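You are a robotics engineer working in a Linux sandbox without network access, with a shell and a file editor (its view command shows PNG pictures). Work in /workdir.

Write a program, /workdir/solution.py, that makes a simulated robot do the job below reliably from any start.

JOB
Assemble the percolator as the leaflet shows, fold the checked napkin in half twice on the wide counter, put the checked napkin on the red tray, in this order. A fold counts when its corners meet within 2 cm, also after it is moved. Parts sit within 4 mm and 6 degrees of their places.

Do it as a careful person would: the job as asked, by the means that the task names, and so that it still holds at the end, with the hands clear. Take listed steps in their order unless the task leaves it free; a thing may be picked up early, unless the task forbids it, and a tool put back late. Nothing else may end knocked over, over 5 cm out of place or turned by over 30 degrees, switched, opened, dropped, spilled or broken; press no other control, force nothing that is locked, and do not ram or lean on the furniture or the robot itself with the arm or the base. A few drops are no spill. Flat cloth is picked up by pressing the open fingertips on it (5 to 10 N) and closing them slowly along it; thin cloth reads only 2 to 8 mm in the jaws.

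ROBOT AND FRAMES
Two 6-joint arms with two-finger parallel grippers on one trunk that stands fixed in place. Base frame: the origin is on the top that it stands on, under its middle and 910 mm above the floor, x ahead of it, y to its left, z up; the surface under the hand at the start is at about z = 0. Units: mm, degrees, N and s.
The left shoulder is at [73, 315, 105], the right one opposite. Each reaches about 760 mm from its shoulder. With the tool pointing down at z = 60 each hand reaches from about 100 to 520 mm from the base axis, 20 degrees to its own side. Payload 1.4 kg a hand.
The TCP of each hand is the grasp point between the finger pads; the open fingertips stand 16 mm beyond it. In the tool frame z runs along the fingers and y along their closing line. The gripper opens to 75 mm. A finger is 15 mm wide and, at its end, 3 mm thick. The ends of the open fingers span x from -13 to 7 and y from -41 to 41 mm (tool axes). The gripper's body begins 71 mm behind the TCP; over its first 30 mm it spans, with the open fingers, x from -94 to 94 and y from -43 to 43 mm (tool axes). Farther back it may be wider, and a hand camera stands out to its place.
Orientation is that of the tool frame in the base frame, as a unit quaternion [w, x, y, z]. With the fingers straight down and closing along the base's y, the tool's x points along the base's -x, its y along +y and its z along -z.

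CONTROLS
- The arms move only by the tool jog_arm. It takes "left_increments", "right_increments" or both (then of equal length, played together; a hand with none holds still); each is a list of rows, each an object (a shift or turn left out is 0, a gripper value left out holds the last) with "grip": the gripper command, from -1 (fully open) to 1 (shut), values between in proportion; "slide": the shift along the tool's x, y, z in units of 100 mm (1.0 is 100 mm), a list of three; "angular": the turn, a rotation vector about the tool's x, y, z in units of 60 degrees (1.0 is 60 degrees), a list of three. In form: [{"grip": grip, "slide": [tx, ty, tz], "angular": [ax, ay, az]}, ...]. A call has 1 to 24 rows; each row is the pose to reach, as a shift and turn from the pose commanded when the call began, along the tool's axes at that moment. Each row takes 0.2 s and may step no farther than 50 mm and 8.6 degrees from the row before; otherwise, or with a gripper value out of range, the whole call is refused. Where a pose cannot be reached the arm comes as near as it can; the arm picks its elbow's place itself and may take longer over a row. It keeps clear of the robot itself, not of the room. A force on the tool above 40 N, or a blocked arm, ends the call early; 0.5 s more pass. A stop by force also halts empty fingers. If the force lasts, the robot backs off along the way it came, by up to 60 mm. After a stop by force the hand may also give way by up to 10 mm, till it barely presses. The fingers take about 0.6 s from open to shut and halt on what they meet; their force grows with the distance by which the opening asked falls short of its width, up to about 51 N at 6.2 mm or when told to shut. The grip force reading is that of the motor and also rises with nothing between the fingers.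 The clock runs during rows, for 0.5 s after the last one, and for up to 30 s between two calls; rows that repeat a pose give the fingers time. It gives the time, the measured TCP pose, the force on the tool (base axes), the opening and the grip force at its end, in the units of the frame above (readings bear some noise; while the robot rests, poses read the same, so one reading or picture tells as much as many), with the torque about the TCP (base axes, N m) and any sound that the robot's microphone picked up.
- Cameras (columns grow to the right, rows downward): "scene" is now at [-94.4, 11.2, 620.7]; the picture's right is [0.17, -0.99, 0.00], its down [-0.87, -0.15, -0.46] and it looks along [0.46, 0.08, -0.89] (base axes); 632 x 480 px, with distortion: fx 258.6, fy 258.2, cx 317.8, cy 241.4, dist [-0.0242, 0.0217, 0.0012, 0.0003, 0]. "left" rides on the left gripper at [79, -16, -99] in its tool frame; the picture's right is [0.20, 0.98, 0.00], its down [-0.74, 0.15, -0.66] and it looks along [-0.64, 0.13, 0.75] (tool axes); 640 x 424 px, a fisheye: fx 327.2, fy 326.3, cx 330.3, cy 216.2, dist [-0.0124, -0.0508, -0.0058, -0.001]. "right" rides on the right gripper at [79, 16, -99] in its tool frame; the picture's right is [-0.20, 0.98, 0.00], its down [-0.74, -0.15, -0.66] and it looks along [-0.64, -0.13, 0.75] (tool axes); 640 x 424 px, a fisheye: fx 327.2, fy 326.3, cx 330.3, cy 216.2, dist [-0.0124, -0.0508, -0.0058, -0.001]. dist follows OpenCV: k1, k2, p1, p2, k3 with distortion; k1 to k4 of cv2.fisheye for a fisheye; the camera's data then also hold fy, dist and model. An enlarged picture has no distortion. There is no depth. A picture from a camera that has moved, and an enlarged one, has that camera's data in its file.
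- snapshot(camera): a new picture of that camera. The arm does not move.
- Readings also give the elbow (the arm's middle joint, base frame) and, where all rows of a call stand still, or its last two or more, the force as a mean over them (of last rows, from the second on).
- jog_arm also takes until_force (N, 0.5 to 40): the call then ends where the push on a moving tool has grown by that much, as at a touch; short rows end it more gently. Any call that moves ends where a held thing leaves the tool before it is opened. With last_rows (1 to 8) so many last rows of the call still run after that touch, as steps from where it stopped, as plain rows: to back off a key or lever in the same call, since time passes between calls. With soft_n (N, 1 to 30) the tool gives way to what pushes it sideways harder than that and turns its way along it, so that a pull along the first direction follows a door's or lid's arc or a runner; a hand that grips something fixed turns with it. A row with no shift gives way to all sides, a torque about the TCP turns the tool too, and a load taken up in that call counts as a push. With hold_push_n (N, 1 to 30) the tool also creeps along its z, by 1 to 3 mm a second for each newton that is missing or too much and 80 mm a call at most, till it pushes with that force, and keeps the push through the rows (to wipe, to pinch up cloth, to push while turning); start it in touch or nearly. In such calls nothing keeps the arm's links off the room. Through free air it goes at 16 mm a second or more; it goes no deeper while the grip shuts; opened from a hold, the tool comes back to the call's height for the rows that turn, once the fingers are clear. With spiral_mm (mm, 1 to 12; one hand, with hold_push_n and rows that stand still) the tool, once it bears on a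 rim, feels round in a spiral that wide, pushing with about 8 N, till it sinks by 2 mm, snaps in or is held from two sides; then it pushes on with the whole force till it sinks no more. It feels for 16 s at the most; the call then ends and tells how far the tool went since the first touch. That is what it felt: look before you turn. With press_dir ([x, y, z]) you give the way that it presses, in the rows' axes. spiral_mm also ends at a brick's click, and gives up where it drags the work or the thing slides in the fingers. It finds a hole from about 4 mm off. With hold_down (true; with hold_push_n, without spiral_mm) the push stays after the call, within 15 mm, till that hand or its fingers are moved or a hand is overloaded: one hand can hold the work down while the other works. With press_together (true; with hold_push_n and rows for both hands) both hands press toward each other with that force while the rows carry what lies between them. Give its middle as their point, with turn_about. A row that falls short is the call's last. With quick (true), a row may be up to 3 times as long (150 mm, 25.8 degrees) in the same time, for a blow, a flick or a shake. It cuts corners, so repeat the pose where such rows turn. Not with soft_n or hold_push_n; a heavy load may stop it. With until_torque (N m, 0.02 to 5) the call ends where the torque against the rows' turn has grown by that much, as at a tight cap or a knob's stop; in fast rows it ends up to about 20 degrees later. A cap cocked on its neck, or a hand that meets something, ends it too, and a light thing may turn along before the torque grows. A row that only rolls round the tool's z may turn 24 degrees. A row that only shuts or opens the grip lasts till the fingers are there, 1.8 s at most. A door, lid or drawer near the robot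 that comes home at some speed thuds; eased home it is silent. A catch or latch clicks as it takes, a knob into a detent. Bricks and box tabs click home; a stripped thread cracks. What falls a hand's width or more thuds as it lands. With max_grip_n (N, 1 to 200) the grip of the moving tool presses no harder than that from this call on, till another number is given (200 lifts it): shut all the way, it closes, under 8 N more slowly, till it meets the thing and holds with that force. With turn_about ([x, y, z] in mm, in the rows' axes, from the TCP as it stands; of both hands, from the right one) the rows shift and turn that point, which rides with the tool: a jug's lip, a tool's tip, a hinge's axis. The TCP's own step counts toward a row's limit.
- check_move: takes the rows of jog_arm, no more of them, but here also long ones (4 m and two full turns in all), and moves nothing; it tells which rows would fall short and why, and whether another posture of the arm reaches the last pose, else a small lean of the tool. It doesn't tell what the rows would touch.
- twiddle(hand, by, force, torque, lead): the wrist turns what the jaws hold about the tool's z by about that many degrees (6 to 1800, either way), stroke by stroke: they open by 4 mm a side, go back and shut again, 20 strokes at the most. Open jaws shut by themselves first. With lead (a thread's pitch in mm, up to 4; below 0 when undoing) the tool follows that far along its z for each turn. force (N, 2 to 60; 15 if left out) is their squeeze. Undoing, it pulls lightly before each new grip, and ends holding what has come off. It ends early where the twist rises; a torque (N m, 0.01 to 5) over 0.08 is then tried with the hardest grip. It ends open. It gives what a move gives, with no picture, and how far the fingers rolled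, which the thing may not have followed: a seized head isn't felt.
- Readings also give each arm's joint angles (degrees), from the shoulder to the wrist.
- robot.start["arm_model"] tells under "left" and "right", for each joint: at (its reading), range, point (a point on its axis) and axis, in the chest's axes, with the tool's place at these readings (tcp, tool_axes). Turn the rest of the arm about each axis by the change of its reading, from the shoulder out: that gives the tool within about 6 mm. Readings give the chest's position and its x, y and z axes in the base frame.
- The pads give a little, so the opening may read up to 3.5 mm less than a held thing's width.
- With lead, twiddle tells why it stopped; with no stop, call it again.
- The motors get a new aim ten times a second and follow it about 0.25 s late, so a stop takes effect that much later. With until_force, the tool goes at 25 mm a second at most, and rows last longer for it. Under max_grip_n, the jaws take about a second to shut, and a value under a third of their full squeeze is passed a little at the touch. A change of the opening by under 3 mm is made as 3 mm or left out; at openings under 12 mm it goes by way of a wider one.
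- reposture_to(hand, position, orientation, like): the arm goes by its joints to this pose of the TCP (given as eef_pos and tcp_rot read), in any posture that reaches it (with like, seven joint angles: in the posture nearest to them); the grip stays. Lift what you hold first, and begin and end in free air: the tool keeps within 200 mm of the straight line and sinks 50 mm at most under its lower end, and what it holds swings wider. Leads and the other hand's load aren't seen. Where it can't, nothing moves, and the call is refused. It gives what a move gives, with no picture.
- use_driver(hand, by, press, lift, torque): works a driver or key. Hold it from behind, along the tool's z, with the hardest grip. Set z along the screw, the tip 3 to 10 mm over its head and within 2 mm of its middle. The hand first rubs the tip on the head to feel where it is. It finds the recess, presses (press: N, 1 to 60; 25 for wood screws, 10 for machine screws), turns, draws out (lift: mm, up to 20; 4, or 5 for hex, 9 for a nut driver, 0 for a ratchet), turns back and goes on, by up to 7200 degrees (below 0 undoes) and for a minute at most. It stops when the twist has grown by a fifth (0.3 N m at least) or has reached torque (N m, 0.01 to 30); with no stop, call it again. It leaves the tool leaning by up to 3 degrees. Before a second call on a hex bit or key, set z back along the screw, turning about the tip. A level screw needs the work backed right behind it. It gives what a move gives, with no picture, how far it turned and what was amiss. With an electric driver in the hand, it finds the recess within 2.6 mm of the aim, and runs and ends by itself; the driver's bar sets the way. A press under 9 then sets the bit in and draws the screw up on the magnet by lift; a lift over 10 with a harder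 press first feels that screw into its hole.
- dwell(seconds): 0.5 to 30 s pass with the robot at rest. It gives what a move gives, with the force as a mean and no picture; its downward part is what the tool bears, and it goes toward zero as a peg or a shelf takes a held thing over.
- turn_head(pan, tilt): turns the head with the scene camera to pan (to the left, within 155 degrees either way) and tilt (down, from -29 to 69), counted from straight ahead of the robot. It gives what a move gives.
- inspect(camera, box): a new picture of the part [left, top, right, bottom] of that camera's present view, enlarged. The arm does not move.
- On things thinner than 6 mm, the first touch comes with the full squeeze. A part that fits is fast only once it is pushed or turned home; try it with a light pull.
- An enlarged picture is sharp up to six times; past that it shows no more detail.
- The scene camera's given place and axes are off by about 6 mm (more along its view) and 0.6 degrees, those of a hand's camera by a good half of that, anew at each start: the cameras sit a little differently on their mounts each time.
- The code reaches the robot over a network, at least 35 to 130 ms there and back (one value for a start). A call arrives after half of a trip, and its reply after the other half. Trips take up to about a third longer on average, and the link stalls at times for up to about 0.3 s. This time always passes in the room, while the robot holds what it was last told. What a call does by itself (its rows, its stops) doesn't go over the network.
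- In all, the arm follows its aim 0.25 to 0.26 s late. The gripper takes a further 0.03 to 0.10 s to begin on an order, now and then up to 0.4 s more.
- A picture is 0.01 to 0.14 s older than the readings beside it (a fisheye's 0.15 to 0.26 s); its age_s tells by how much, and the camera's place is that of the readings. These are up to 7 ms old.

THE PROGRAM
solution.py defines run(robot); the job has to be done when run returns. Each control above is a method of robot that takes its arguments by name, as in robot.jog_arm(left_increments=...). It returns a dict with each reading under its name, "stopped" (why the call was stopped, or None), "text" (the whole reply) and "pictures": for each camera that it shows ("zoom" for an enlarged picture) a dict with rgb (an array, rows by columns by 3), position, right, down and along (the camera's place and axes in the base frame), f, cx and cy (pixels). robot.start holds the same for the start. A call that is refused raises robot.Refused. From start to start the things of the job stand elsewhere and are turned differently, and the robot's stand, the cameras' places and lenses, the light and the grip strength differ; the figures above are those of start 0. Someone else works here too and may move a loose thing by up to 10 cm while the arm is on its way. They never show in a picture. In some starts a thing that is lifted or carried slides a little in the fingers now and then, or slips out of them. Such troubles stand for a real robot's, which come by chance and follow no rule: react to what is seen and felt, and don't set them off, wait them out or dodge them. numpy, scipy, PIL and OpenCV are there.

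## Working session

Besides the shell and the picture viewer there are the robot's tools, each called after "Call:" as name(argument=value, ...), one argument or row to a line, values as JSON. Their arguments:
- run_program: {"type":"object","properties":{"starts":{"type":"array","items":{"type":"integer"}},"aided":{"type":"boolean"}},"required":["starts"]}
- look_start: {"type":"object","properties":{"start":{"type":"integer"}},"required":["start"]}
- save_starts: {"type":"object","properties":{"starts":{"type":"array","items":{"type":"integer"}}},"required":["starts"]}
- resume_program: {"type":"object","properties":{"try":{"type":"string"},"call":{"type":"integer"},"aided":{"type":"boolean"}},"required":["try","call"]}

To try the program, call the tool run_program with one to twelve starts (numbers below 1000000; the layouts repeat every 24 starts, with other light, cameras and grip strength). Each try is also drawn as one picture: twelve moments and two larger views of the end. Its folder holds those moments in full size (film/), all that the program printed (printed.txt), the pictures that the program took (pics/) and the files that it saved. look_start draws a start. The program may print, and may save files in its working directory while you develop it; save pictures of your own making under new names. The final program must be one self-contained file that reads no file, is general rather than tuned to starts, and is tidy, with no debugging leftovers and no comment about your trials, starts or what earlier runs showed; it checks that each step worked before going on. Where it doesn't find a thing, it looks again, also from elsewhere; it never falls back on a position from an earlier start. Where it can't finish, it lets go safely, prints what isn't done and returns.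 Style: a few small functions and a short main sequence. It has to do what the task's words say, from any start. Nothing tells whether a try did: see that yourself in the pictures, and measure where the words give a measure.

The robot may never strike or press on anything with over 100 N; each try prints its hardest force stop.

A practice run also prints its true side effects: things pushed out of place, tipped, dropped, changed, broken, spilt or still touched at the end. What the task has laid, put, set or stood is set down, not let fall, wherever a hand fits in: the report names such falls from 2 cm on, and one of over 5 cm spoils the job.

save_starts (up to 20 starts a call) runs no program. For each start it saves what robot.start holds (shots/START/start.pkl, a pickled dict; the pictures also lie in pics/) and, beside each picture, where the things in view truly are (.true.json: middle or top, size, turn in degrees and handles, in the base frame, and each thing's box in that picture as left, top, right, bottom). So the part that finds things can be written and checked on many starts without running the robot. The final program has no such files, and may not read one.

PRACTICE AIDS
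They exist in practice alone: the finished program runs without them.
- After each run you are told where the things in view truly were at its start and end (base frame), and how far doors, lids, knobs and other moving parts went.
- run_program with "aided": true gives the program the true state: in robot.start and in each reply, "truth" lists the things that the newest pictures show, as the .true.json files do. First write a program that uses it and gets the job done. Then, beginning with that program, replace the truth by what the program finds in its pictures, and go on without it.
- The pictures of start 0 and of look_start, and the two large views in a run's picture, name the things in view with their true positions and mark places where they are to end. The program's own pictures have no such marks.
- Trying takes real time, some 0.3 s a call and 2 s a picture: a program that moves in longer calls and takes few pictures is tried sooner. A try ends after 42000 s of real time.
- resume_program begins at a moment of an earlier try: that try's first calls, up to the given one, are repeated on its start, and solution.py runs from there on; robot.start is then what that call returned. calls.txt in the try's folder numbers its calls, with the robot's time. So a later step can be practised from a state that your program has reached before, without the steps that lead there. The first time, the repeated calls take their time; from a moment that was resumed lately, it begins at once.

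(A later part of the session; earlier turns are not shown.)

```bash
cd /workdir && wc -l dev/src/*.py && cat dev/src/f_folding.py
```

```text
  198 dev/src/a_geometry.py
  272 dev/src/b_robot.py
  168 dev/src/c_parts.py
  245 dev/src/d_assembly.py
  128 dev/src/e_cloth_vision.py
  403 dev/src/f_folding.py
  114 dev/src/g_delivery.py
   24 dev/src/z_main.py
 1552 total
# ---------------------------------------------------------------- handling the napkin

PRESS, OPENING = 9, 60  # the force of the fingertips on the cloth, and the opening that a pinch begins with
LEVEL = -1  # the tilt at which both fingers bear about alike once they press
LANDING = 275  # x of the fingertips when they have laid a fold down
ON_CLOTH = lattice(range(-30, 46, 5), [LEVEL], [0])
IN_AIR = lattice(range(-30, 51, 5), range(-10, 61, 10), [0])
AT_CORNER = {'left': (25, 0, -15), 'right': (0, -7.5, -35)}
BITE, SCRAPE = 38, 15  # the opening and the force with which a corner is scraped up
LAID = (14, 11)  # how far the right fingertips stop short of the lying corner, and inside it
ARC = [(140, 130), (90, 115), (55, 88), (30, 55)]
SIDE = 343  # of the open napkin


def slanted(arm, p, forward, lean, tilt, swing):
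    """The pose with the tips at p that closes along `forward` turned by the swing, tilts that way and leans inward."""
    yaw = heading(forward) + swing
    return tilted(tips_at(p, yaw - 90 * arm.sign, lean), towards(yaw), tilt)


def upper_side(T):
    """The way from the lower finger of a tilted hand to the upper one."""
    return T[:3, 1] * np.sign(T[2, 1])


def plan_hands(points, forward, wishes, stances, posts):
    """For both hands, the stances (lean, tilt, skew) nearest to the wished ones that leave them room; and that room."""
    rooms, bodies, costs = [], [], []
    for arm, p in points.items():
        room, body = zip(*(arm.clearance(slanted(arm, p, forward, *stance), posts) for stance in stances))
        rooms.append(np.array(room))
        bodies.append(np.array(body))
        costs.append(np.sum(((stances - wishes[arm]) / [20, 15, 12]) ** 2, 1) + 0.5 * np.maximum(15 - rooms[-1], 0))
    a, b = bodies[0][:, None, :, None], bodies[1][:, None]
    apart = np.min(norm(a[..., :3] - b[..., :3]) - a[..., 3] - b[..., 3], (2, 3)) - 40
    i, j = np.unravel_index(np.argmin(costs[0][:, None] + costs[1] + 0.5 * np.maximum(30 - apart, 0)), apart.shape)
    return dict(zip(points, stances[[i, j]])), min(rooms[0][i], rooms[1][j], apart[i, j])


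def motion(centre, move, angle):
    """A level motion that turns things about the centre and shifts them."""
    return rigid(about_z(angle), centre + move) @ rigid(p=-centre)


def oblong_room(poses, half, posts):
    """The room between the posts and an oblong with these half sides at the poses (x, y, heading)."""
    room = np.inf
    for place, radius, _ in posts:
        d = (place[0] - poses[..., 0] + 1j * (place[1] - poses[..., 1])) * np.exp(-1j * np.radians(poses[..., 2]))
        dx, dy = np.abs(d.real) - half[0], np.abs(d.imag) - half[1]
        room = np.minimum(room, np.hypot(np.maximum(dx, 0), np.maximum(dy, 0)) + np.minimum(np.maximum(dx, dy), 0) - radius)
    return room


class Napkin:
    """Where the napkin lies, and the ways of sliding it."""

    def __init__(self, rig):
        self.rig = rig
        self.posts = self.seen = self.rim = self.corners = None

    def look(self, near=None):
        """Find the napkin, on the counter's right part or near a given place, and what stands round it."""
        self.seen = overview(self.rig, COUNTER if near is None else plane(near - 200, near + 200, 1, 2))
        self.rim = silhouette(self.seen)
        self.corners = corners_of(self.rim)
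        self.C = report(self)  # dbg

    @property
    def middle(self):
        return self.corners.mean(0)

    @property
    def forward(self):
        near_left, near_right, far_right, far_left = self.corners
        return unit(far_left - near_left + far_right - near_right)

    @property
    def sides(self):
        """The napkin's lengths away from the robot and across."""
        edges = norm(self.corners - np.roll(self.corners, 1, 0))
        return np.array([edges[::2].mean(), edges[1::2].mean()])

    @property
    def barriers(self):
        """The posts that the lying napkin can run into."""
        bases = [(arm.base + [0, y, 0], 50 - abs(y) / 4, 0) for arm in self.rig.arms for y in (-65, 0, 65)]
        return self.posts[:1] + self.posts[-2:] + bases

    def edge(self, p, way):
        """The point where the napkin ends, going that way from p."""
        offsets = self.rim - p
        reach = offsets[np.abs(offsets @ np.cross(way, UP)) < 25] @ way
        return p + way * np.median(reach[reach > 0])

    def check(self, arms, sigma):
        if not all(calibrate(arm, self.seen, sigma) for arm in arms):
            raise Trouble('the napkin is not where it was seen')

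    def approach(self, arm, p, yaws, motions, width):
        """Press the open fingers on the cloth at p, in the pose that leaves the hand most room during the motions."""
        rig, poses = self.rig, [tips_at(p, yaw, lean) for yaw in yaws for lean in (0, -15, 15, -30, 30)]
        rooms = [min(arm.clearance(M @ T, self.posts)[0] for M in [rigid(p=UP * 30), *motions]) for T in poses]
        best = np.argmax(np.minimum(rooms, 20) - [60 * T[2, 2] - 0.02 * arm.solve(T)[1] for T in poses])
        say('  approach', arm.side, p[:2], yaws[best // 5], best % 5, rooms[best])  # dbg
        if rooms[best] < -10:
            raise Trouble('there is no room for the hand')
        rig.go({arm: arm.swing(arm.raised(poses[best], 210))}, width=width)
        rig.go({arm: arm.raised(poses[best], 110)})
        self.check([arm], 3)
        rig.go({arm: arm.raised(poses[best], 55)}, step=25)
        rig.settle({arm: shift(poses[best], UP * 22)}, 2, step=25)
        rig.touch(arm, p[2] + 1, PRESS, 10)

    def slide(self, arm, p, motions, yaws=np.arange(0, 360, 15)):
        """Press on the cloth at p and take it through the motions; its layers keep their places on each other."""
        self.approach(arm, p, yaws, [np.eye(4), *motions[::-3]], 75)
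        arm.log = []  # dbg
        first = arm.pose
        for M in [*motions, motions[-1]]:
            self.rig.level([arm], PRESS)
            step = motion(arm.tip, (apply(M @ first, TIP) - arm.tip) * FLAT, np.degrees(gap(arm.pose, M @ first)[5]))
            self.rig.go({arm: step @ arm.pose}, 12, 5, hold_push_n=PRESS, press_dir=downward(arm), hold_down=True)
        say('  slid', (gap(first, arm.pose) * [1, 1, 1, 57, 57, 57])[[0, 1, 5]].round(), len(arm.log))  # dbg
        self.rig.go({arm: shift(arm.pose, UP * 45)}, step=15)
        self.rig.rise(arm, 200)

    def arrange(self, half, twist, hands, places, cost):
        """Slide the napkin to a place (x, y, heading) of low cost where each hand has room in one of its poses on it."""
        def worth(place):
            T = rigid(about_z(place[2]), place * FLAT)
            room = min(oblong_room(place, half, self.barriers) + 20, 22)
            for arm, poses in hands.items():
                room = min(room, max(arm.clearance(T @ pose, self.posts)[0] for pose in poses)) if room > -20 else room
            return room - cost(place)

        goal = max(places, key=worth)
        for margin in (8, 12, 16, 24, 32):
            length, width = self.sides
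            now = at_height(self.middle, heading(self.forward) + 90 * (length < 0.75 * width))
            say('arr', *now.round().astype(int), round(worth(now)), '>', *goal.astype(int), round(worth(goal)))  # dbg
            if worth(now) > worth(goal) - margin:
                return
            change = goal - now + UP * twist * np.clip((goal - now)[2] / 3, -1, 1)
            motions = [motion(self.middle, step * FLAT, step[2]) for step in np.linspace(0, change, int(norm(change) / 11) + 3)[1:]]
            self.slide(self.rig.right, self.middle, motions, now[2] + np.arange(90, 450, 30 if half[0] == half[1] else 180))
            self.look()
        raise Trouble('the napkin does not slide to where there is room')


class Folding:
    """Folds the napkin by pinching it up along its middle with both hands and laying it down doubled."""

    def __init__(self, napkin):
        self.rig, self.napkin = napkin.rig, napkin

    def grips(self):
        """The points near the middle of the left and right edge at which the hands pinch."""
        napkin = self.napkin
        across = unit([1, -1, -1, 1] @ napkin.corners)
        return {arm: napkin.edge(napkin.middle, across * arm.sign) - across * arm.sign * 16 for arm in self.rig.arms}

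    def route(self, grips, forward, stances, steps):
        """The hands' poses at each step (ahead, height, tilt) from the grip points, each planned from the one before."""
        paths = {arm: [] for arm in grips}
        for ahead, height, tilt in steps:
            points = {arm: p + forward * ahead + UP * height for arm, p in grips.items()}
            wishes = {arm: (stances[arm][0], tilt, 0) for arm in grips}
            stances, room = plan_hands(points, forward, wishes, IN_AIR, self.napkin.posts)
            if room < 8: say('  tight', ahead, height, *stances.values(), room)  # dbg
            for arm in grips:
                paths[arm].append(slanted(arm, points[arm], forward, *stances[arm]))
        return paths

    def descend(self, grips, stances, opening):
        """Bring the open hands just over the grip points, checking on the way that they see the napkin where it was."""
        rig, forward = self.rig, self.napkin.forward
        paths = self.route(grips, forward, stances, [(0, 80, 0), (0, 130, 0), (0, 240, 30)])
        low = {arm: slanted(arm, grips[arm], forward, *stances[arm]) for arm in grips}
        rig.go({arm: arm.swing(path[2]) for arm, path in paths.items()}, width=75)
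        rig.go({arm: path[1] for arm, path in paths.items()})
        for arm in grips:
            if not arm.mount.any():
                arm.find_mount()
        self.napkin.check(grips, 0.5)
        rig.go({arm: [paths[arm][0], shift(low[arm], UP * 30)] for arm in grips}, step=25, width=opening)
        self.napkin.check(grips, 0.5)
        rig.settle({arm: shift(T, UP * 10) for arm, T in low.items()}, 1.2, step=25)
        return low

    def pinch(self, opening, press_till):
        """Press the fingertips on the cloth, gather a ridge between them, and shut them on it."""
        rig, arms = self.rig, self.rig.arms
        for arm in arms:
            arm.log = []  # dbg
            rig.touch(arm, 0, PRESS, 8, hold_down=True)
        for width in range(opening - 12, max(press_till, 12) - 1, -12):
            rig.level(arms, PRESS)
            for arm in arms: arm.log.append(0)  # dbg
            rig.jog(dict.fromkeys(arms, [jog_row(np.eye(4), width + more) for more in (8, 4, 0, 0)]),
                    hold_push_n=PRESS, press_dir=downward(*arms), hold_down=True)
        say('level', *[str(a.log).replace(',', '') for a in arms]); [close(a, 'o') for a in arms]  # dbg
        if press_till:
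            for arm in arms:
                rig.push(arm, 1, 10)
        options = {} if press_till else dict(hold_push_n=PRESS, press_dir=downward(*arms))
        while not rig.jog(dict.fromkeys(arms, [jog_row(np.eye(4), 0)] * 3), **options):
            pass
        say('pinch', *[arm.width for arm in arms])  # dbg
        if min(arm.width for arm in arms) < 1:
            raise Trouble('the fingers catch no cloth')

    def let_go(self, forward, stances):
        """Raise the upper fingers of the tilted hands off the cloth, and draw the lower ones out from under it."""
        rig = self.rig
        opened = {arm: shift(arm.pose, 18 * upper_side(arm.pose)) for arm in rig.arms}
        rig.go(opened, step=8, width=38)
        clear = {arm: apply(T, TIP) - 25 * unit(T[:3, 2] * FLAT) for arm, T in opened.items()}
        rig.go(self.route(clear, forward, stances, [(0, 10, 45), (-10, 30, 45), (25, 145, 45)]), step=15)

    def landing(self):
        """The place between the pot and the microwave where a fold is laid down."""
        pot, (wall, radius, _) = self.napkin.posts[0][0], self.napkin.posts[-1]
        return np.array([LANDING, min((pot[1] - 44 + wall[1] + radius) / 2, -150), 0])

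    def first_fold(self):
        """Pinch the napkin up along its middle till both halves hang, and lay it down doubled."""
        rig, napkin, hang = self.rig, self.napkin, SIDE / 2 - 10
        hands = {arm: [slanted(arm, [0, arm.sign * 155, 0], towards(0), lean, LEVEL, 0) for lean in (-15, 0, 10, 20)] for arm in rig.arms}
        now = at_height(napkin.middle, heading(napkin.forward))
        napkin.arrange((175, 175), 14, hands, [now, *lattice(range(295, 440, 20), range(-305, -120, 15), (-15, 0, 15, 30))],
                       lambda place: norm((place - now) * [0.06, 0.06, 0.12]))
        keep(rig)  # dbg
        grips, forward = self.grips(), napkin.forward
        stances, room = plan_hands(grips, forward, dict.fromkeys(grips, (0, LEVEL, 0)), ON_CLOTH, napkin.posts)
        say('stances', *stances.values(), room)  # dbg
        low = self.descend(grips, stances, 50)
        self.pinch(50, 26)
        apart = {arm: np.cross(UP, forward) * arm.sign * 4 for arm in grips}
        grips = {arm: p + apart[arm] for arm, p in grips.items()}
        rig.go({arm: shift(T, UP * 55 + apart[arm]) for arm, T in low.items()}, step=15)
        rig.go(self.route(grips, forward, stances, [(0, 70, 0), (0, 110, 10), (0, hang + 20, 30)]), step=15)
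        half = norm(np.subtract(*grips.values())) / 2
        ends = {arm: self.landing() + [0, arm.sign * half, 0] for arm in grips}
        steps = [(hang + 45, hang + 20, 40), (hang + 25, hang, 40), (hang - 20, hang - 20, 40), (hang - 60, hang - 52, 40), (10, 20, 45), (0, 13, 45)]
        paths = self.route(ends, towards(0), stances, steps)
        rig.go({arm: path[0] for arm, path in paths.items()}, step=15)
        rig.go({arm: path[1:] for arm, path in paths.items()}, step=15)
        self.let_go(towards(0), stances)

    def second_fold(self):
        """Turn the doubled napkin lengthwise, take its far corners, draw it out a little, and lay them on the near ones."""
        rig, napkin, arms = self.rig, self.napkin, self.rig.arms[::-1]
        hands = {arm: [slanted(arm, [160, arm.sign * 75, 0], towards(0), *AT_CORNER[arm.side])] for arm in arms}
        napkin.arrange((175, 88), 5, hands, lattice((280, 295, 310), range(-260, -110, 10), (0, 8, 16, 24)),
                       lambda place: norm((place - self.landing() - [20, 25, 0]) * [0.3, 0.05, 0.4]))
        keep(rig)  # dbg
        loose, creased = (Corner(napkin, arm, corner) for arm, corner in zip(arms, napkin.corners[2:]))
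        creased.approach()
        rig.go({rig.left: creased.pose(15, 55)}, width=55)
        loose.approach()
        loose.take()
        creased.take_hem(loose)
        rel(napkin, 'held', rig.right.tip, rig.left.tip); keep(rig, 'held', napkin.corners, napkin.C, napkin.posts, FIRST)  # dbg
        self.turn_over()

    def turn_over(self):
        """Draw the napkin out by its taut hem, and lay that on the other end, which is watched as it shifts."""
        rig, napkin, arms = self.rig, self.napkin, self.rig.arms[::-1]
        forward, stances, span = napkin.forward, {rig.right: (30, 0, 0), rig.left: (15, 0, 0)}, norm(rig.left.tip - rig.right.tip) - 5
        grips = {rig.right: napkin.corners[2] - forward * 40 + np.cross(UP, forward) * LAID[1]}
        grips[rig.left] = grips[rig.right] + np.cross(UP, forward) * span
        rig.go(self.route(grips, forward, stances, [(0, 90, 15), (45, 115, 30), (85, 130, 30)]), step=12)
        end = napkin.middle - forward * 20
        rim = silhouette(layers(rig.scene(end[0] + np.array([-110, 110]), end[1] + np.array([-160, 160])), plane(end - 170, end + 170, 1, 1)))
        lying = {arm: outermost(rim, about_z(140 * arm.sign) @ forward) for arm in arms}
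        track(napkin, lying)  # dbg

        def hover(ahead, height):
            across = unit(lying[rig.left] - lying[rig.right])
            end = lying[rig.right] + LAID @ np.array([forward, across])
            ends = {rig.right: end, rig.left: end + across * span + UP * 8}
            paths = self.route(ends, forward, stances, [(ahead, height, 30 if height > 70 else 40)])
            rig.settle({arm: path[0] for arm, path in paths.items()}, max(height / 4, 2.5), step=12)
            for arm in arms * (height > 25):
                with suppress(Trouble):
                    lying[arm] = corner_seen(arm, lying[arm], about_z(140 * arm.sign) @ forward, 15 + height / 4)
            track(napkin, lying)  # dbg

        for ahead, height in ARC:
            if ahead > 50:
                forward = unit((rig.right.tip - lying[rig.right] - np.cross(UP, forward) * LAID[1]) * FLAT)
            hover(ahead, height)
        hover(14, 16)
        rig.touch(rig.right, 3, 2, 6)
        rig.go({rig.right: shift(rig.right.pose, UP * 25)}, step=10)
        hover(10, 28)
        hover(0, 13)
        rel(napkin, 'down', rig.right.tip); keep(rig, 'down', forward, napkin.corners, napkin.C, napkin.posts, FIRST)  # dbg
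        self.let_go(forward, stances)


class Corner:
    """A far corner of the doubled napkin, and the hand that takes it."""

    def __init__(self, napkin, arm, place):
        self.rig, self.napkin, self.arm, self.place = napkin.rig, napkin, arm, place
        self.stance = np.array(AT_CORNER[arm.side])
        self.out, self.diagonal = (about_z(angle) @ napkin.forward for angle in (self.stance[2], 45 * arm.sign))

    def pose(self, distance, z):
        """The hand's pose at the height z, with the open outer finger that far beyond the corner."""
        p = self.place + self.out * (distance - BITE / 2)
        return self.arm.raised(slanted(self.arm, p, self.napkin.forward, *self.stance), z)

    @property
    def slope(self):
        """The tilt that the hand really has; it nears zero as the inner finger comes down on the cloth."""
        closing = self.arm.pose[:3, 1]
        return np.degrees(np.arcsin(closing[2] * np.sign(closing @ self.out)))

    def look(self):
        self.place = corner_seen(self.arm, self.place, self.diagonal, 40)

    def approach(self):
        self.rig.go({self.arm: self.arm.swing(self.pose(15, 220))}, width=BITE)
        self.rig.go({self.arm: self.pose(15, 120)})
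        calibrate(self.arm, self.napkin.seen, 2)
        self.locate()
        self.home = self.place

    def locate(self):
        """Find the counter's height and the corner's place from close by."""
        rig, arm = self.rig, self.arm
        rig.go({arm: self.pose(15, 45)}, step=12, width=BITE)
        self.look()
        rig.settle({arm: self.pose(15, 18)}, 3, step=15)
        rig.touch(arm, 0, 4, 8)
        self.look()
        if rig.robot.truth and arm is rig.right: FIRST.setdefault('map', (self.place - nap(rig)[0][0]) * FLAT)  # dbg
        rig.go({arm: shift(arm.pose, UP * 25)}, step=10)

    def drag(self, steps):
        """Draw the pressing hand inward through the steps (distance, tilt, opening)."""
        arm = self.arm
        rows = [jog_row(inv(arm.pose) @ tilted(shift(arm.pose, -self.out * d), self.out, tilt), width) for d, tilt, width in steps]
        self.rig.jog({arm: rows}, hold_push_n=SCRAPE, press_dir=downward(arm), hold_down=True)

    def scrape(self):
        """Sweep the corner into the jaws. The soft wrist, bent by the drag, keeps the outer finger under both layers."""
        rig, arm = self.rig, self.arm
        rig.settle({arm: self.pose(5, 8)}, step=10)
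        rig.push(arm, SCRAPE, 6, hold_down=True)
        start = arm.tip
        tilt = lambda: round(self.slope); self.log = [round((start - self.place) @ self.out + BITE / 2), tilt()]  # dbg
        for _ in range(10):
            if (start - arm.tip) @ self.out < (3 if self.slope > -3.7 else 14):
                self.drag([(d, 0, None) for d in (3, 6, 9)])
        self.log += [tilt(), round((start - arm.tip) @ self.out)]  # dbg
        for _ in range(4):
            if arm.width > 6:
                self.drag([(1.5 * i, -0.5 * i, width) for i, width in enumerate((*range(round(arm.width) - 4, 12, -4), 0), 1)])
                self.log += [(tilt(), round((start - arm.tip) @ self.out), round(arm.width))]  # dbg
        rig.jaws(arm, 0, 0)
        close(arm, 'b')  # dbg

    def is_held(self):
        """Lift the corner and look whether a layer has stayed behind."""
        rig, arm = self.rig, self.arm
        rig.go({arm: shift(arm.pose, UP * 35 + self.out * 20)}, step=10)
        self.place = self.home
        rig.go({arm: self.pose(-35, 50)}, step=10)
        rim = silhouette(layers(arm.look(), plane(self.place - 90, self.place + 90, 1, 1)))
        cleared = (self.place - outermost(rim, self.out)) @ self.out
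        say('scrape', self.log, arm.width, round(cleared), ints(in_tool(self.napkin))); close(arm, 'c')  # dbg
        return arm.width > 0.5 and cleared > 32

    def take(self):
        """Get hold of the corner with both its layers, and begin to turn it over like a page, which raises the hem."""
        rig, arm, forward = self.rig, self.arm, self.napkin.forward
        for _ in range(4):
            self.scrape()
            if self.is_held():
                return rig.settle({arm: slanted(arm, self.home - forward * 55 + np.cross(UP, forward) * 45 + UP * 105, forward, 35, 0, -15)}, 5, step=10)
            rig.go({arm: self.pose(-11, 8)}, step=8)
            self.locate()
        raise Trouble('the fingers do not catch the corner')

    def take_hem(self, held):
        """Take both layers of the hem by their faces, where it rises from this corner to the held one."""
        rig, arm, forward = self.rig, self.arm, self.napkin.forward
        seen = corner_seen(arm, self.place + UP * 5, about_z(60) @ forward, 60)
        hand(arm, 'a'); hand(rig.right, 'a'); rel(self.napkin, 'up', held.arm.tip, self.place, seen)  # dbg
        p = seen + 35 * unit(held.arm.tip - seen)
        T = slanted(arm, p, forward, *self.stance) @ rigid(p=(0, 0, 18))
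        z = max(apply(T, TIP)[2], 8)
        rig.go({arm: arm.raised(shift(T, T[:3, 0] * 25), z + 55)}, step=20)
        rig.settle({arm: arm.raised(T, z)}, step=10)
        close(arm, 'd')  # dbg
        rig.jaws(arm, 45, 30, 15, 0, 0)
        close(arm, 'd'); say('clamp', arm.width)  # dbg
```

```bash
cd /workdir && cat dev/src/b_robot.py dev/src/z_main.py dev/build.py
```

```text
# ---------------------------------------------------------------- the robot

JOINTS = [0, 1, 3, 4, 5, 6]  # the joints that move
DRIFT = np.diag(np.r_[np.full(6, np.radians(0.15)), 2, 2, 2] ** 2)
FINGER = np.array([(x, y, z) for z, xs, ys in ((17.5, (7, -9), (-1, 3.5)), (-45, (8, -60), (-1.5, 20)))
                   for x in xs for y in ys])
FINGER_OUTLINES = [  # (y, z) of the open fingers' edges as the left camera sees them against the tool's plane x = 0
    np.array([(-53.9, -23.2), (-46.9, -4.7), (-44.4, 10.3), (-42.4, 23.3), (-40.9, 24.1),
              (-39.4, 23.3), (-36.7, 10.3), (-34.9, -4.7), (-33.7, -23.2)]),
    np.array([(27, -23.2), (30.7, -4.7), (35, 11.5), (41, 22.8), (43.2, 24.8),
              (44.7, 23.5), (46.7, 11.5), (49.7, -4.7), (57, -21.2)])]
HAND_BALLS = np.array([(-15, 22, -25, 24), (-15, -22, -25, 24), (-25, 30, -85, 30), (-25, -30, -85, 30),
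                       (-44, 0, -125, 42), (30, 0, -120, 15), (80, 0, -114, 32)], float)


def read_pose(reply, side):
    w, x, y, z = reply[side + '_tcp_rot']
    return rigid(Rotation.from_quat([x, y, z, w]).as_matrix(), reply[side + '_eef_pos'])


class Arm:
    """One arm. Its true pose is the read one with joint offsets and a shift that are learnt from pictures."""

    def __init__(self, rig, side):
        start = rig.robot.start
        model, chest = start['arm_model'][side], np.array(start['chest position'])
        self.rig, self.side, self.sign = rig, side, 1 if side == 'left' else -1
        self.zero, self.limits = np.radians(model['at'])[JOINTS], np.radians(model['range'])[JOINTS]
        self.points = np.array(model['point'])[JOINTS] + chest
        self.axes = np.array([unit(model['axis'][j]) for j in JOINTS])
        self.tool = rigid(Rotation.from_matrix(np.array(model['tool_axes']).T).as_matrix(), model['tcp'] + chest)
        self.base = self.points[0] * FLAT
        self.log = []  # dbg
        self.lens = View(start['pictures'][side])
        self.camera = inv(read_pose(start, side)) @ self.lens.pose
        self.offsets, self.bias, self.mount = np.zeros(6), np.zeros(3), np.zeros(3)
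        self.cov = np.diag(np.r_[np.radians([1.5, 2, 2, 4, 3, 4]), 8, 8, 3] ** 2)

    def chain(self, q):
        """The tool's pose, its Jacobian and the joints' places at the angles q."""
        T, axes, points = np.eye(4), [], []
        for axis, point, angle in zip(self.axes, self.points, q - self.zero):
            axes.append(T[:3, :3] @ axis)
            points.append(apply(T, point))
            R = rotvec(axis * angle)
            T = T @ rigid(R, point - R @ point)
        T = T @ self.tool
        return T, np.c_[np.cross(axes, T[:3, 3] - points), axes].T, np.array(points)

    def invert(self, T, q):
        weight = np.array([1, 1, 1, 200, 200, 200])
        for _ in range(40):
            now, J, _ = self.chain(q)
            e, J = gap(now, T) * weight, J * weight[:, None]
            if np.abs(e).max() < 0.05:
                break
            dq = np.linalg.solve(J.T @ J + 25 * np.eye(6), J.T @ e)
            q = q + dq * min(1, 0.4 / np.abs(dq).max())
        return q, np.abs(e).max() < 0.5

    def solve(self, T):
        """The joint readings for the true pose T, and the degrees they have to spare."""
        q, found = self.invert(shift(T, -self.bias), np.radians([self.bearing(T[:3, 3]), 25, 80, 70, 90, 0]))
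        q = q - self.offsets
        return q, np.degrees(min(*(q - self.limits[:, 0]), *(self.limits[:, 1] - q))) if found else -99

    def update(self, reply):
        self.read, self.width = read_pose(reply, self.side), reply[self.side + '_width']
        self.moment = np.array(reply[self.side + '_moment'])
        self.q = self.invert(self.read, np.radians(reply[self.side + '_joint angles'])[JOINTS])[0]

    @property
    def pose(self):
        return shift(self.chain(self.q + self.offsets)[0], self.bias)

    @property
    def tip(self):
        return apply(self.pose, TIP)

    def bearing(self, p):
        return heading(p - self.base)

    def raised(self, T, z):
        """The pose T with its tips at the height z, leaning outward by as much more as the joints need."""
        p = at_height(apply(T, TIP), z)
        for angle in np.arange(0, 90, 2):
            pose = tilted(shift(T, p - apply(T, TIP)), towards(self.bearing(p)), angle)
            if self.solve(pose)[1] > 3:
                return pose
        raise Trouble(f'the {self.side} hand cannot reach {np.round(p)}')

    def swing(self, goal):
        """A path to the goal that curves round the arm's base."""
        ends = [(self.bearing(T[:3, 3]), norm((T[:3, 3] - self.base)[:2]), T[2, 3]) for T in (self.pose, goal)]
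        first, last = (about_z(-end[0]) @ T[:3, :3] for end, T in zip(ends, (self.pose, goal)))
        turn = turn_of(last @ first.T)
        return [rigid(about_z(a) @ rotvec(turn * i / 4) @ first, self.base + r * towards(a) + UP * z)
                for i, (a, r, z) in enumerate(np.linspace(*ends, 5))][1:]

    def clearance(self, T, posts=()):
        """The room (mm) between the hand at T and its own arm or the posts (place, radius, top), and the hand as balls."""
        q, spare = self.solve(T)
        shoulder, elbow, *wrist = self.chain(q)[2][1:5]
        balls, radii = np.vstack([apply(T, HAND_BALLS[:, :3]), wrist]), np.r_[HAND_BALLS[:, 3], 45, 42]
        link = elbow - shoulder
        along = np.clip((balls - shoulder) @ link / (link @ link), 0, 1)
        room = [norm(balls - shoulder - along[:, None] * link) - 36, np.r_[999, 999, balls[2:, 2]]]
        for place, radius, top in (*posts, (self.base, 58, 150)):
            room.append(np.hypot(np.maximum(norm((balls - place)[:, :2]) - radius, 0), np.maximum(balls[:, 2] - top, 0)))
        return min(np.min(room - radii), 3 * spare) if spare > 2 else spare - 100, np.c_[balls, radii]

    def sensitivity(self, p):
        """How the place and turn of the hand at the point p depend on the offsets and the shift."""
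        T, J, _ = self.chain(self.q + self.offsets)
        J[:3] += np.cross(J[3:].T, p - T[:3, 3]).T
        return np.c_[J, np.eye(6, 3)]

    def learn(self, p, error, sigma):
        """Kalman update with the seen error of the hand's place and turn at the point p."""
        H, cov = self.sensitivity(p), self.cov + DRIFT
        gain = cov @ H.T @ np.linalg.inv(H @ cov @ H.T + np.diag(sigma) ** 2)
        step = gain @ error
        self.offsets, self.bias, self.cov = self.offsets + step[:6], self.bias + step[6:], cov - gain @ H @ cov

    def learn_height(self, p, z, sigma):
        self.learn(p, [0, 0, z - p[2], 0, 0, 0], [99, 99, sigma, 1, 1, 1])

    def look(self, points=None):
        """A picture of the hand's camera, enlarged on the points if there are any."""
        robot = self.rig.robot
        self.lens.pose = self.pose @ shift(self.camera, self.mount)
        if points is None:
            view = View(robot.snapshot(camera=self.side)['pictures'][self.side])
        else:
            view = View(robot.inspect(camera=self.side, box=self.lens.box(points))['pictures']['zoom'])
        view.pose = self.pose @ shift(inv(self.read) @ view.pose, self.mount)
        for sign in (-1, 1):
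            view.hide(apply(self.pose, (FINGER + [0, self.width / 2, 0]) * [1, sign, 1]))
        return view

    def find_mount(self):
        """Work out where the camera sits from where it shows the fully open fingers."""
        view, mirror = self.look(), np.array([1, self.sign, 1])
        grid = np.roll(plane((-75, -45), (75, 40), 0, 0.25), 1, -1) * mirror
        image = np.sqrt(np.nan_to_num(sample(view.rgb, view.pixels(apply(self.pose, grid)))))
        gy, gz = np.gradient(cv2.GaussianBlur(image, (0, 0), 1.5), axis=(0, 1))
        eye, rows, values = apply(inv(self.pose), view.eye), [], []
        for outline in FINGER_OUTLINES:
            score = 0
            for a, b in zip(outline, outline[1:]):
                t = unit(b - a)
                edge = np.sqrt(norm(gy * t[1] - gz * t[0])) - 0.5 * np.sqrt(norm(gy * t[0] + gz * t[1]))
                for i, j in np.round((np.linspace(a, b, 10)[1:-1] + [75, 45]) * 4).astype(int):
                    score = score + edge[i - 48:i + 49, j - 48:j + 49]
            seen = np.array(np.unravel_index(cv2.GaussianBlur(score, (0, 0), 1).argmax(), score.shape)) / 4 - 12
            ray = unit(np.r_[0, outline[4] + seen] * mirror - eye)
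            rows.append(np.eye(3) - np.outer(ray, ray))
            values.append(rows[-1] @ (np.r_[0, outline[4]] * mirror - eye))
        A, b = np.vstack(rows), np.concatenate(values)
        move = np.linalg.solve(A.T @ A + 0.0025 * np.eye(3), A.T @ b)
        say('mount', self.side, move, np.abs(A @ move - b).max())  # dbg
        if np.abs(A @ move - b).max() > 0.8:
            return False
        self.mount = self.mount + move
        return True


class Rig:
    """Both arms and the scene camera."""

    def __init__(self, robot):
        self.robot, self.clicked, self.on_cloth = robot, False, False
        self.arms = self.left, self.right = Arm(self, 'left'), Arm(self, 'right')
        self.lens = View(robot.start['pictures']['scene'])
        for arm in self.arms:
            arm.update(robot.start)

    def jog(self, rows, **options):
        """Play the rows, and tell whether all of them ran. Cloth that springs off the pads merely ends the call."""
        try:
            reply = self.robot.jog_arm(**{arm.side + '_increments': r for arm, r in rows.items()}, **options)
        except self.robot.Refused as refusal:
            say('REFUSED', str(refusal)[:200])  # dbg
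            raise Trouble(str(refusal))
        for arm in self.arms:
            arm.update(reply)
        self.clicked |= bool(re.search('^heard.*(snap|click)', reply['text'], re.MULTILINE))
        notes = [l[:230] for l in reply['text'].split('\n') if 'reach' in l or 'leant' in l or l.startswith('heard')]  # dbg
        if reply['stopped'] or notes: say('NOTE', str(reply['stopped'])[:130], notes)  # dbg
        if reply['stopped'] and not (self.on_cloth and 'left the tool' in reply['stopped']):
            raise Trouble(reply['stopped'])
        return not reply['stopped']

    def go(self, paths, step=40, turn=8, width=None, **options):
        """Lead the arms together through their true poses, by at most `step` mm and `turn` degrees a row."""
        arms = list(paths)
        origin = now = [arm.read for arm in arms]
        rows, stages = [], list(zip(*(path if isinstance(path, list) else [path] for path in paths.values())))
        for goals in stages:
            gaps = np.array([gap(T, arm.chain(arm.solve(goal)[0])[0]) for arm, T, goal in zip(arms, now, goals)])
            n = int(max(*norm(gaps[:, :3]) / step, *np.degrees(norm(gaps[:, 3:])) / turn)) + 1
            rows += [[nudge(T, d * (i + 1) / n) for T, d in zip(now, gaps)] for i in range(n)]
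            now = rows[-1]
        while rows:
            batch = {arm: [jog_row(inv(origin[k]) @ row[k], width) for row in rows[:24]] for k, arm in enumerate(arms)}
            if self.jog(batch, **options):
                origin, rows = rows[:24][-1], rows[24:]
            else:
                passed = np.argmin([norm(gap(arms[0].pose, goals[0])) for goals in stages])
                return self.go(dict(zip(arms, map(list, zip(*stages[passed:])))), step, turn, width, **options)

    def settle(self, goals, tolerance=1.5, **options):
        """Go to the goals, and make up for what the soft joints fall short by."""
        self.go(goals, **options)
        for _ in range(2):
            short = {arm: T for arm, T in goals.items()
                     if norm(gap(arm.pose, T) * [1, 1, 1, 100, 100, 100]) > tolerance}
            if short:
                self.go(short)

    def jaws(self, arm, *widths):
        self.jog({arm: [jog_row(np.eye(4), width) for width in widths]})

    def push(self, arm, force, rows, **options):
        """Press straight down with that force for so many rows."""
        self.jog({arm: [jog_row(np.eye(4), None)] * rows}, hold_push_n=force, press_dir=downward(arm), **options)

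    def level(self, arms, force):
        """Rock the open, pressing hands till the fingertips of each bear about alike."""
        for arm in list(arms) * 8:
            axis = unit(np.cross(arm.pose[:3, 1], UP))
            excess = arm.moment @ axis / max(force * arm.width / 2000, 0.2)
            if abs(excess) > 0.4:
                arm.log.append(round(100 * arm.moment @ axis))  # dbg
                goal = tilted(arm.pose, np.cross(UP, axis), np.clip(excess * abs(excess), -0.6, 0.6))
                self.jog({arm: [jog_row(inv(arm.pose) @ goal, None)] * 2},
                         hold_push_n=force, press_dir=downward(arm), hold_down=True)

    def touch(self, arm, z, force=3, rows=5, **options):
        """Lower the fingertips on to a surface at the height z, and learn the hand's height from it."""
        self.push(arm, force, rows, **options)
        corners = apply(arm.pose, lattice((-8, 6), (-arm.width / 2, arm.width / 2), [16]))
        say('  touch', arm.side, corners[:, 2].min() - z)  # dbg
        arm.learn_height(corners[corners[:, 2].argmin()], z, 0.3)

    def rise(self, arm, z):
        """Take the hand straight up to the height z, leaning it as far as that needs."""
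        if arm.tip[2] < z:
            self.go({arm: [arm.raised(arm.pose, h) for h in np.linspace(arm.tip[2], z, 4)[1:]]}, step=25)

    def park(self):
        """Hold the hands high, out of the scene camera's way."""
        goals = {arm: tips_at(arm.base + [280, 0, 375], 0, 70) for arm in self.arms}
        self.go({arm: arm.swing(T) for arm, T in goals.items() if norm(gap(arm.pose, T)[:3]) > 30}, step=45)

    def scene(self, xs, ys, zs=(0,)):
        """An enlarged picture of the scene camera that holds this region."""
        return View(self.robot.inspect(camera='scene', box=self.lens.box(lattice(xs, ys, zs)))['pictures']['zoom'])


def downward(*arms):
    """The way down in the tools' axes."""
    return unit(-sum(arm.pose[2, :3] for arm in arms)).tolist()


def jog_row(T, width):
    row = {'slide': (T[:3, 3] / 100).tolist(), 'angular': (np.degrees(turn_of(T[:3, :3])) / 60).tolist()}
    if width is not None:
        row['grip'] = float(1 - 2 * width / 75)
    return row


# ---------------------------------------------------------------- the job

def run(robot):
    robot = Log(robot)  # dbg
    rig = Rig(robot)
    napkin = Napkin(rig)
    folding = Folding(napkin)
    try:
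        warm_up(rig)
        Assembly(rig).run()
        keep(rig)  # dbg
        napkin.look()
        napkin.posts = obstacles(rig)
        rig.on_cloth = True
        folding.fold((16, 16), 0, 50, 26)
        napkin.look()
        folding.turn()
        keep(rig)  # dbg
        folding.fold((42, 26), 10, 50, 26)
        napkin.look()
        keep(rig)  # dbg
        Delivery(napkin).run()
    except Trouble as trouble:
        QUIET[0] = 0; say('FAILED', trouble)
import sys,glob,re
final='--final' in sys.argv; extra=[a for a in sys.argv[1:] if a.endswith('.py')]
files=sorted(glob.glob('/workdir/dev/src/[a-y]_*.py'))+([] if final else ['/workdir/dev/m_lib.py'])+(extra or ['/workdir/dev/src/z_main.py'])
s=''.join(open(f).read() for f in files)
if final: s=''.join(l for l in s.splitlines(True) if not l.rstrip().endswith('# dbg'))
open('/workdir/solution.py','w').write(s); compile(s,'solution.py','exec'); print(len(s.splitlines()),'lines')

import dis,builtins,types
g={}; exec(compile(s,'solution.py','exec'),g)
def walk(c):
    for i in dis.get_instructions(c):
        if i.opname=='LOAD_GLOBAL' and i.argval not in g and not hasattr(builtins,i.argval): print('UNDEFINED',i.argval,c.co_name); globals()['bad']=1
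    for k in c.co_consts:
        if isinstance(k,types.CodeType): walk(k)
bad=0; walk(compile(s,'solution.py','exec')); sys.exit(bad)
```

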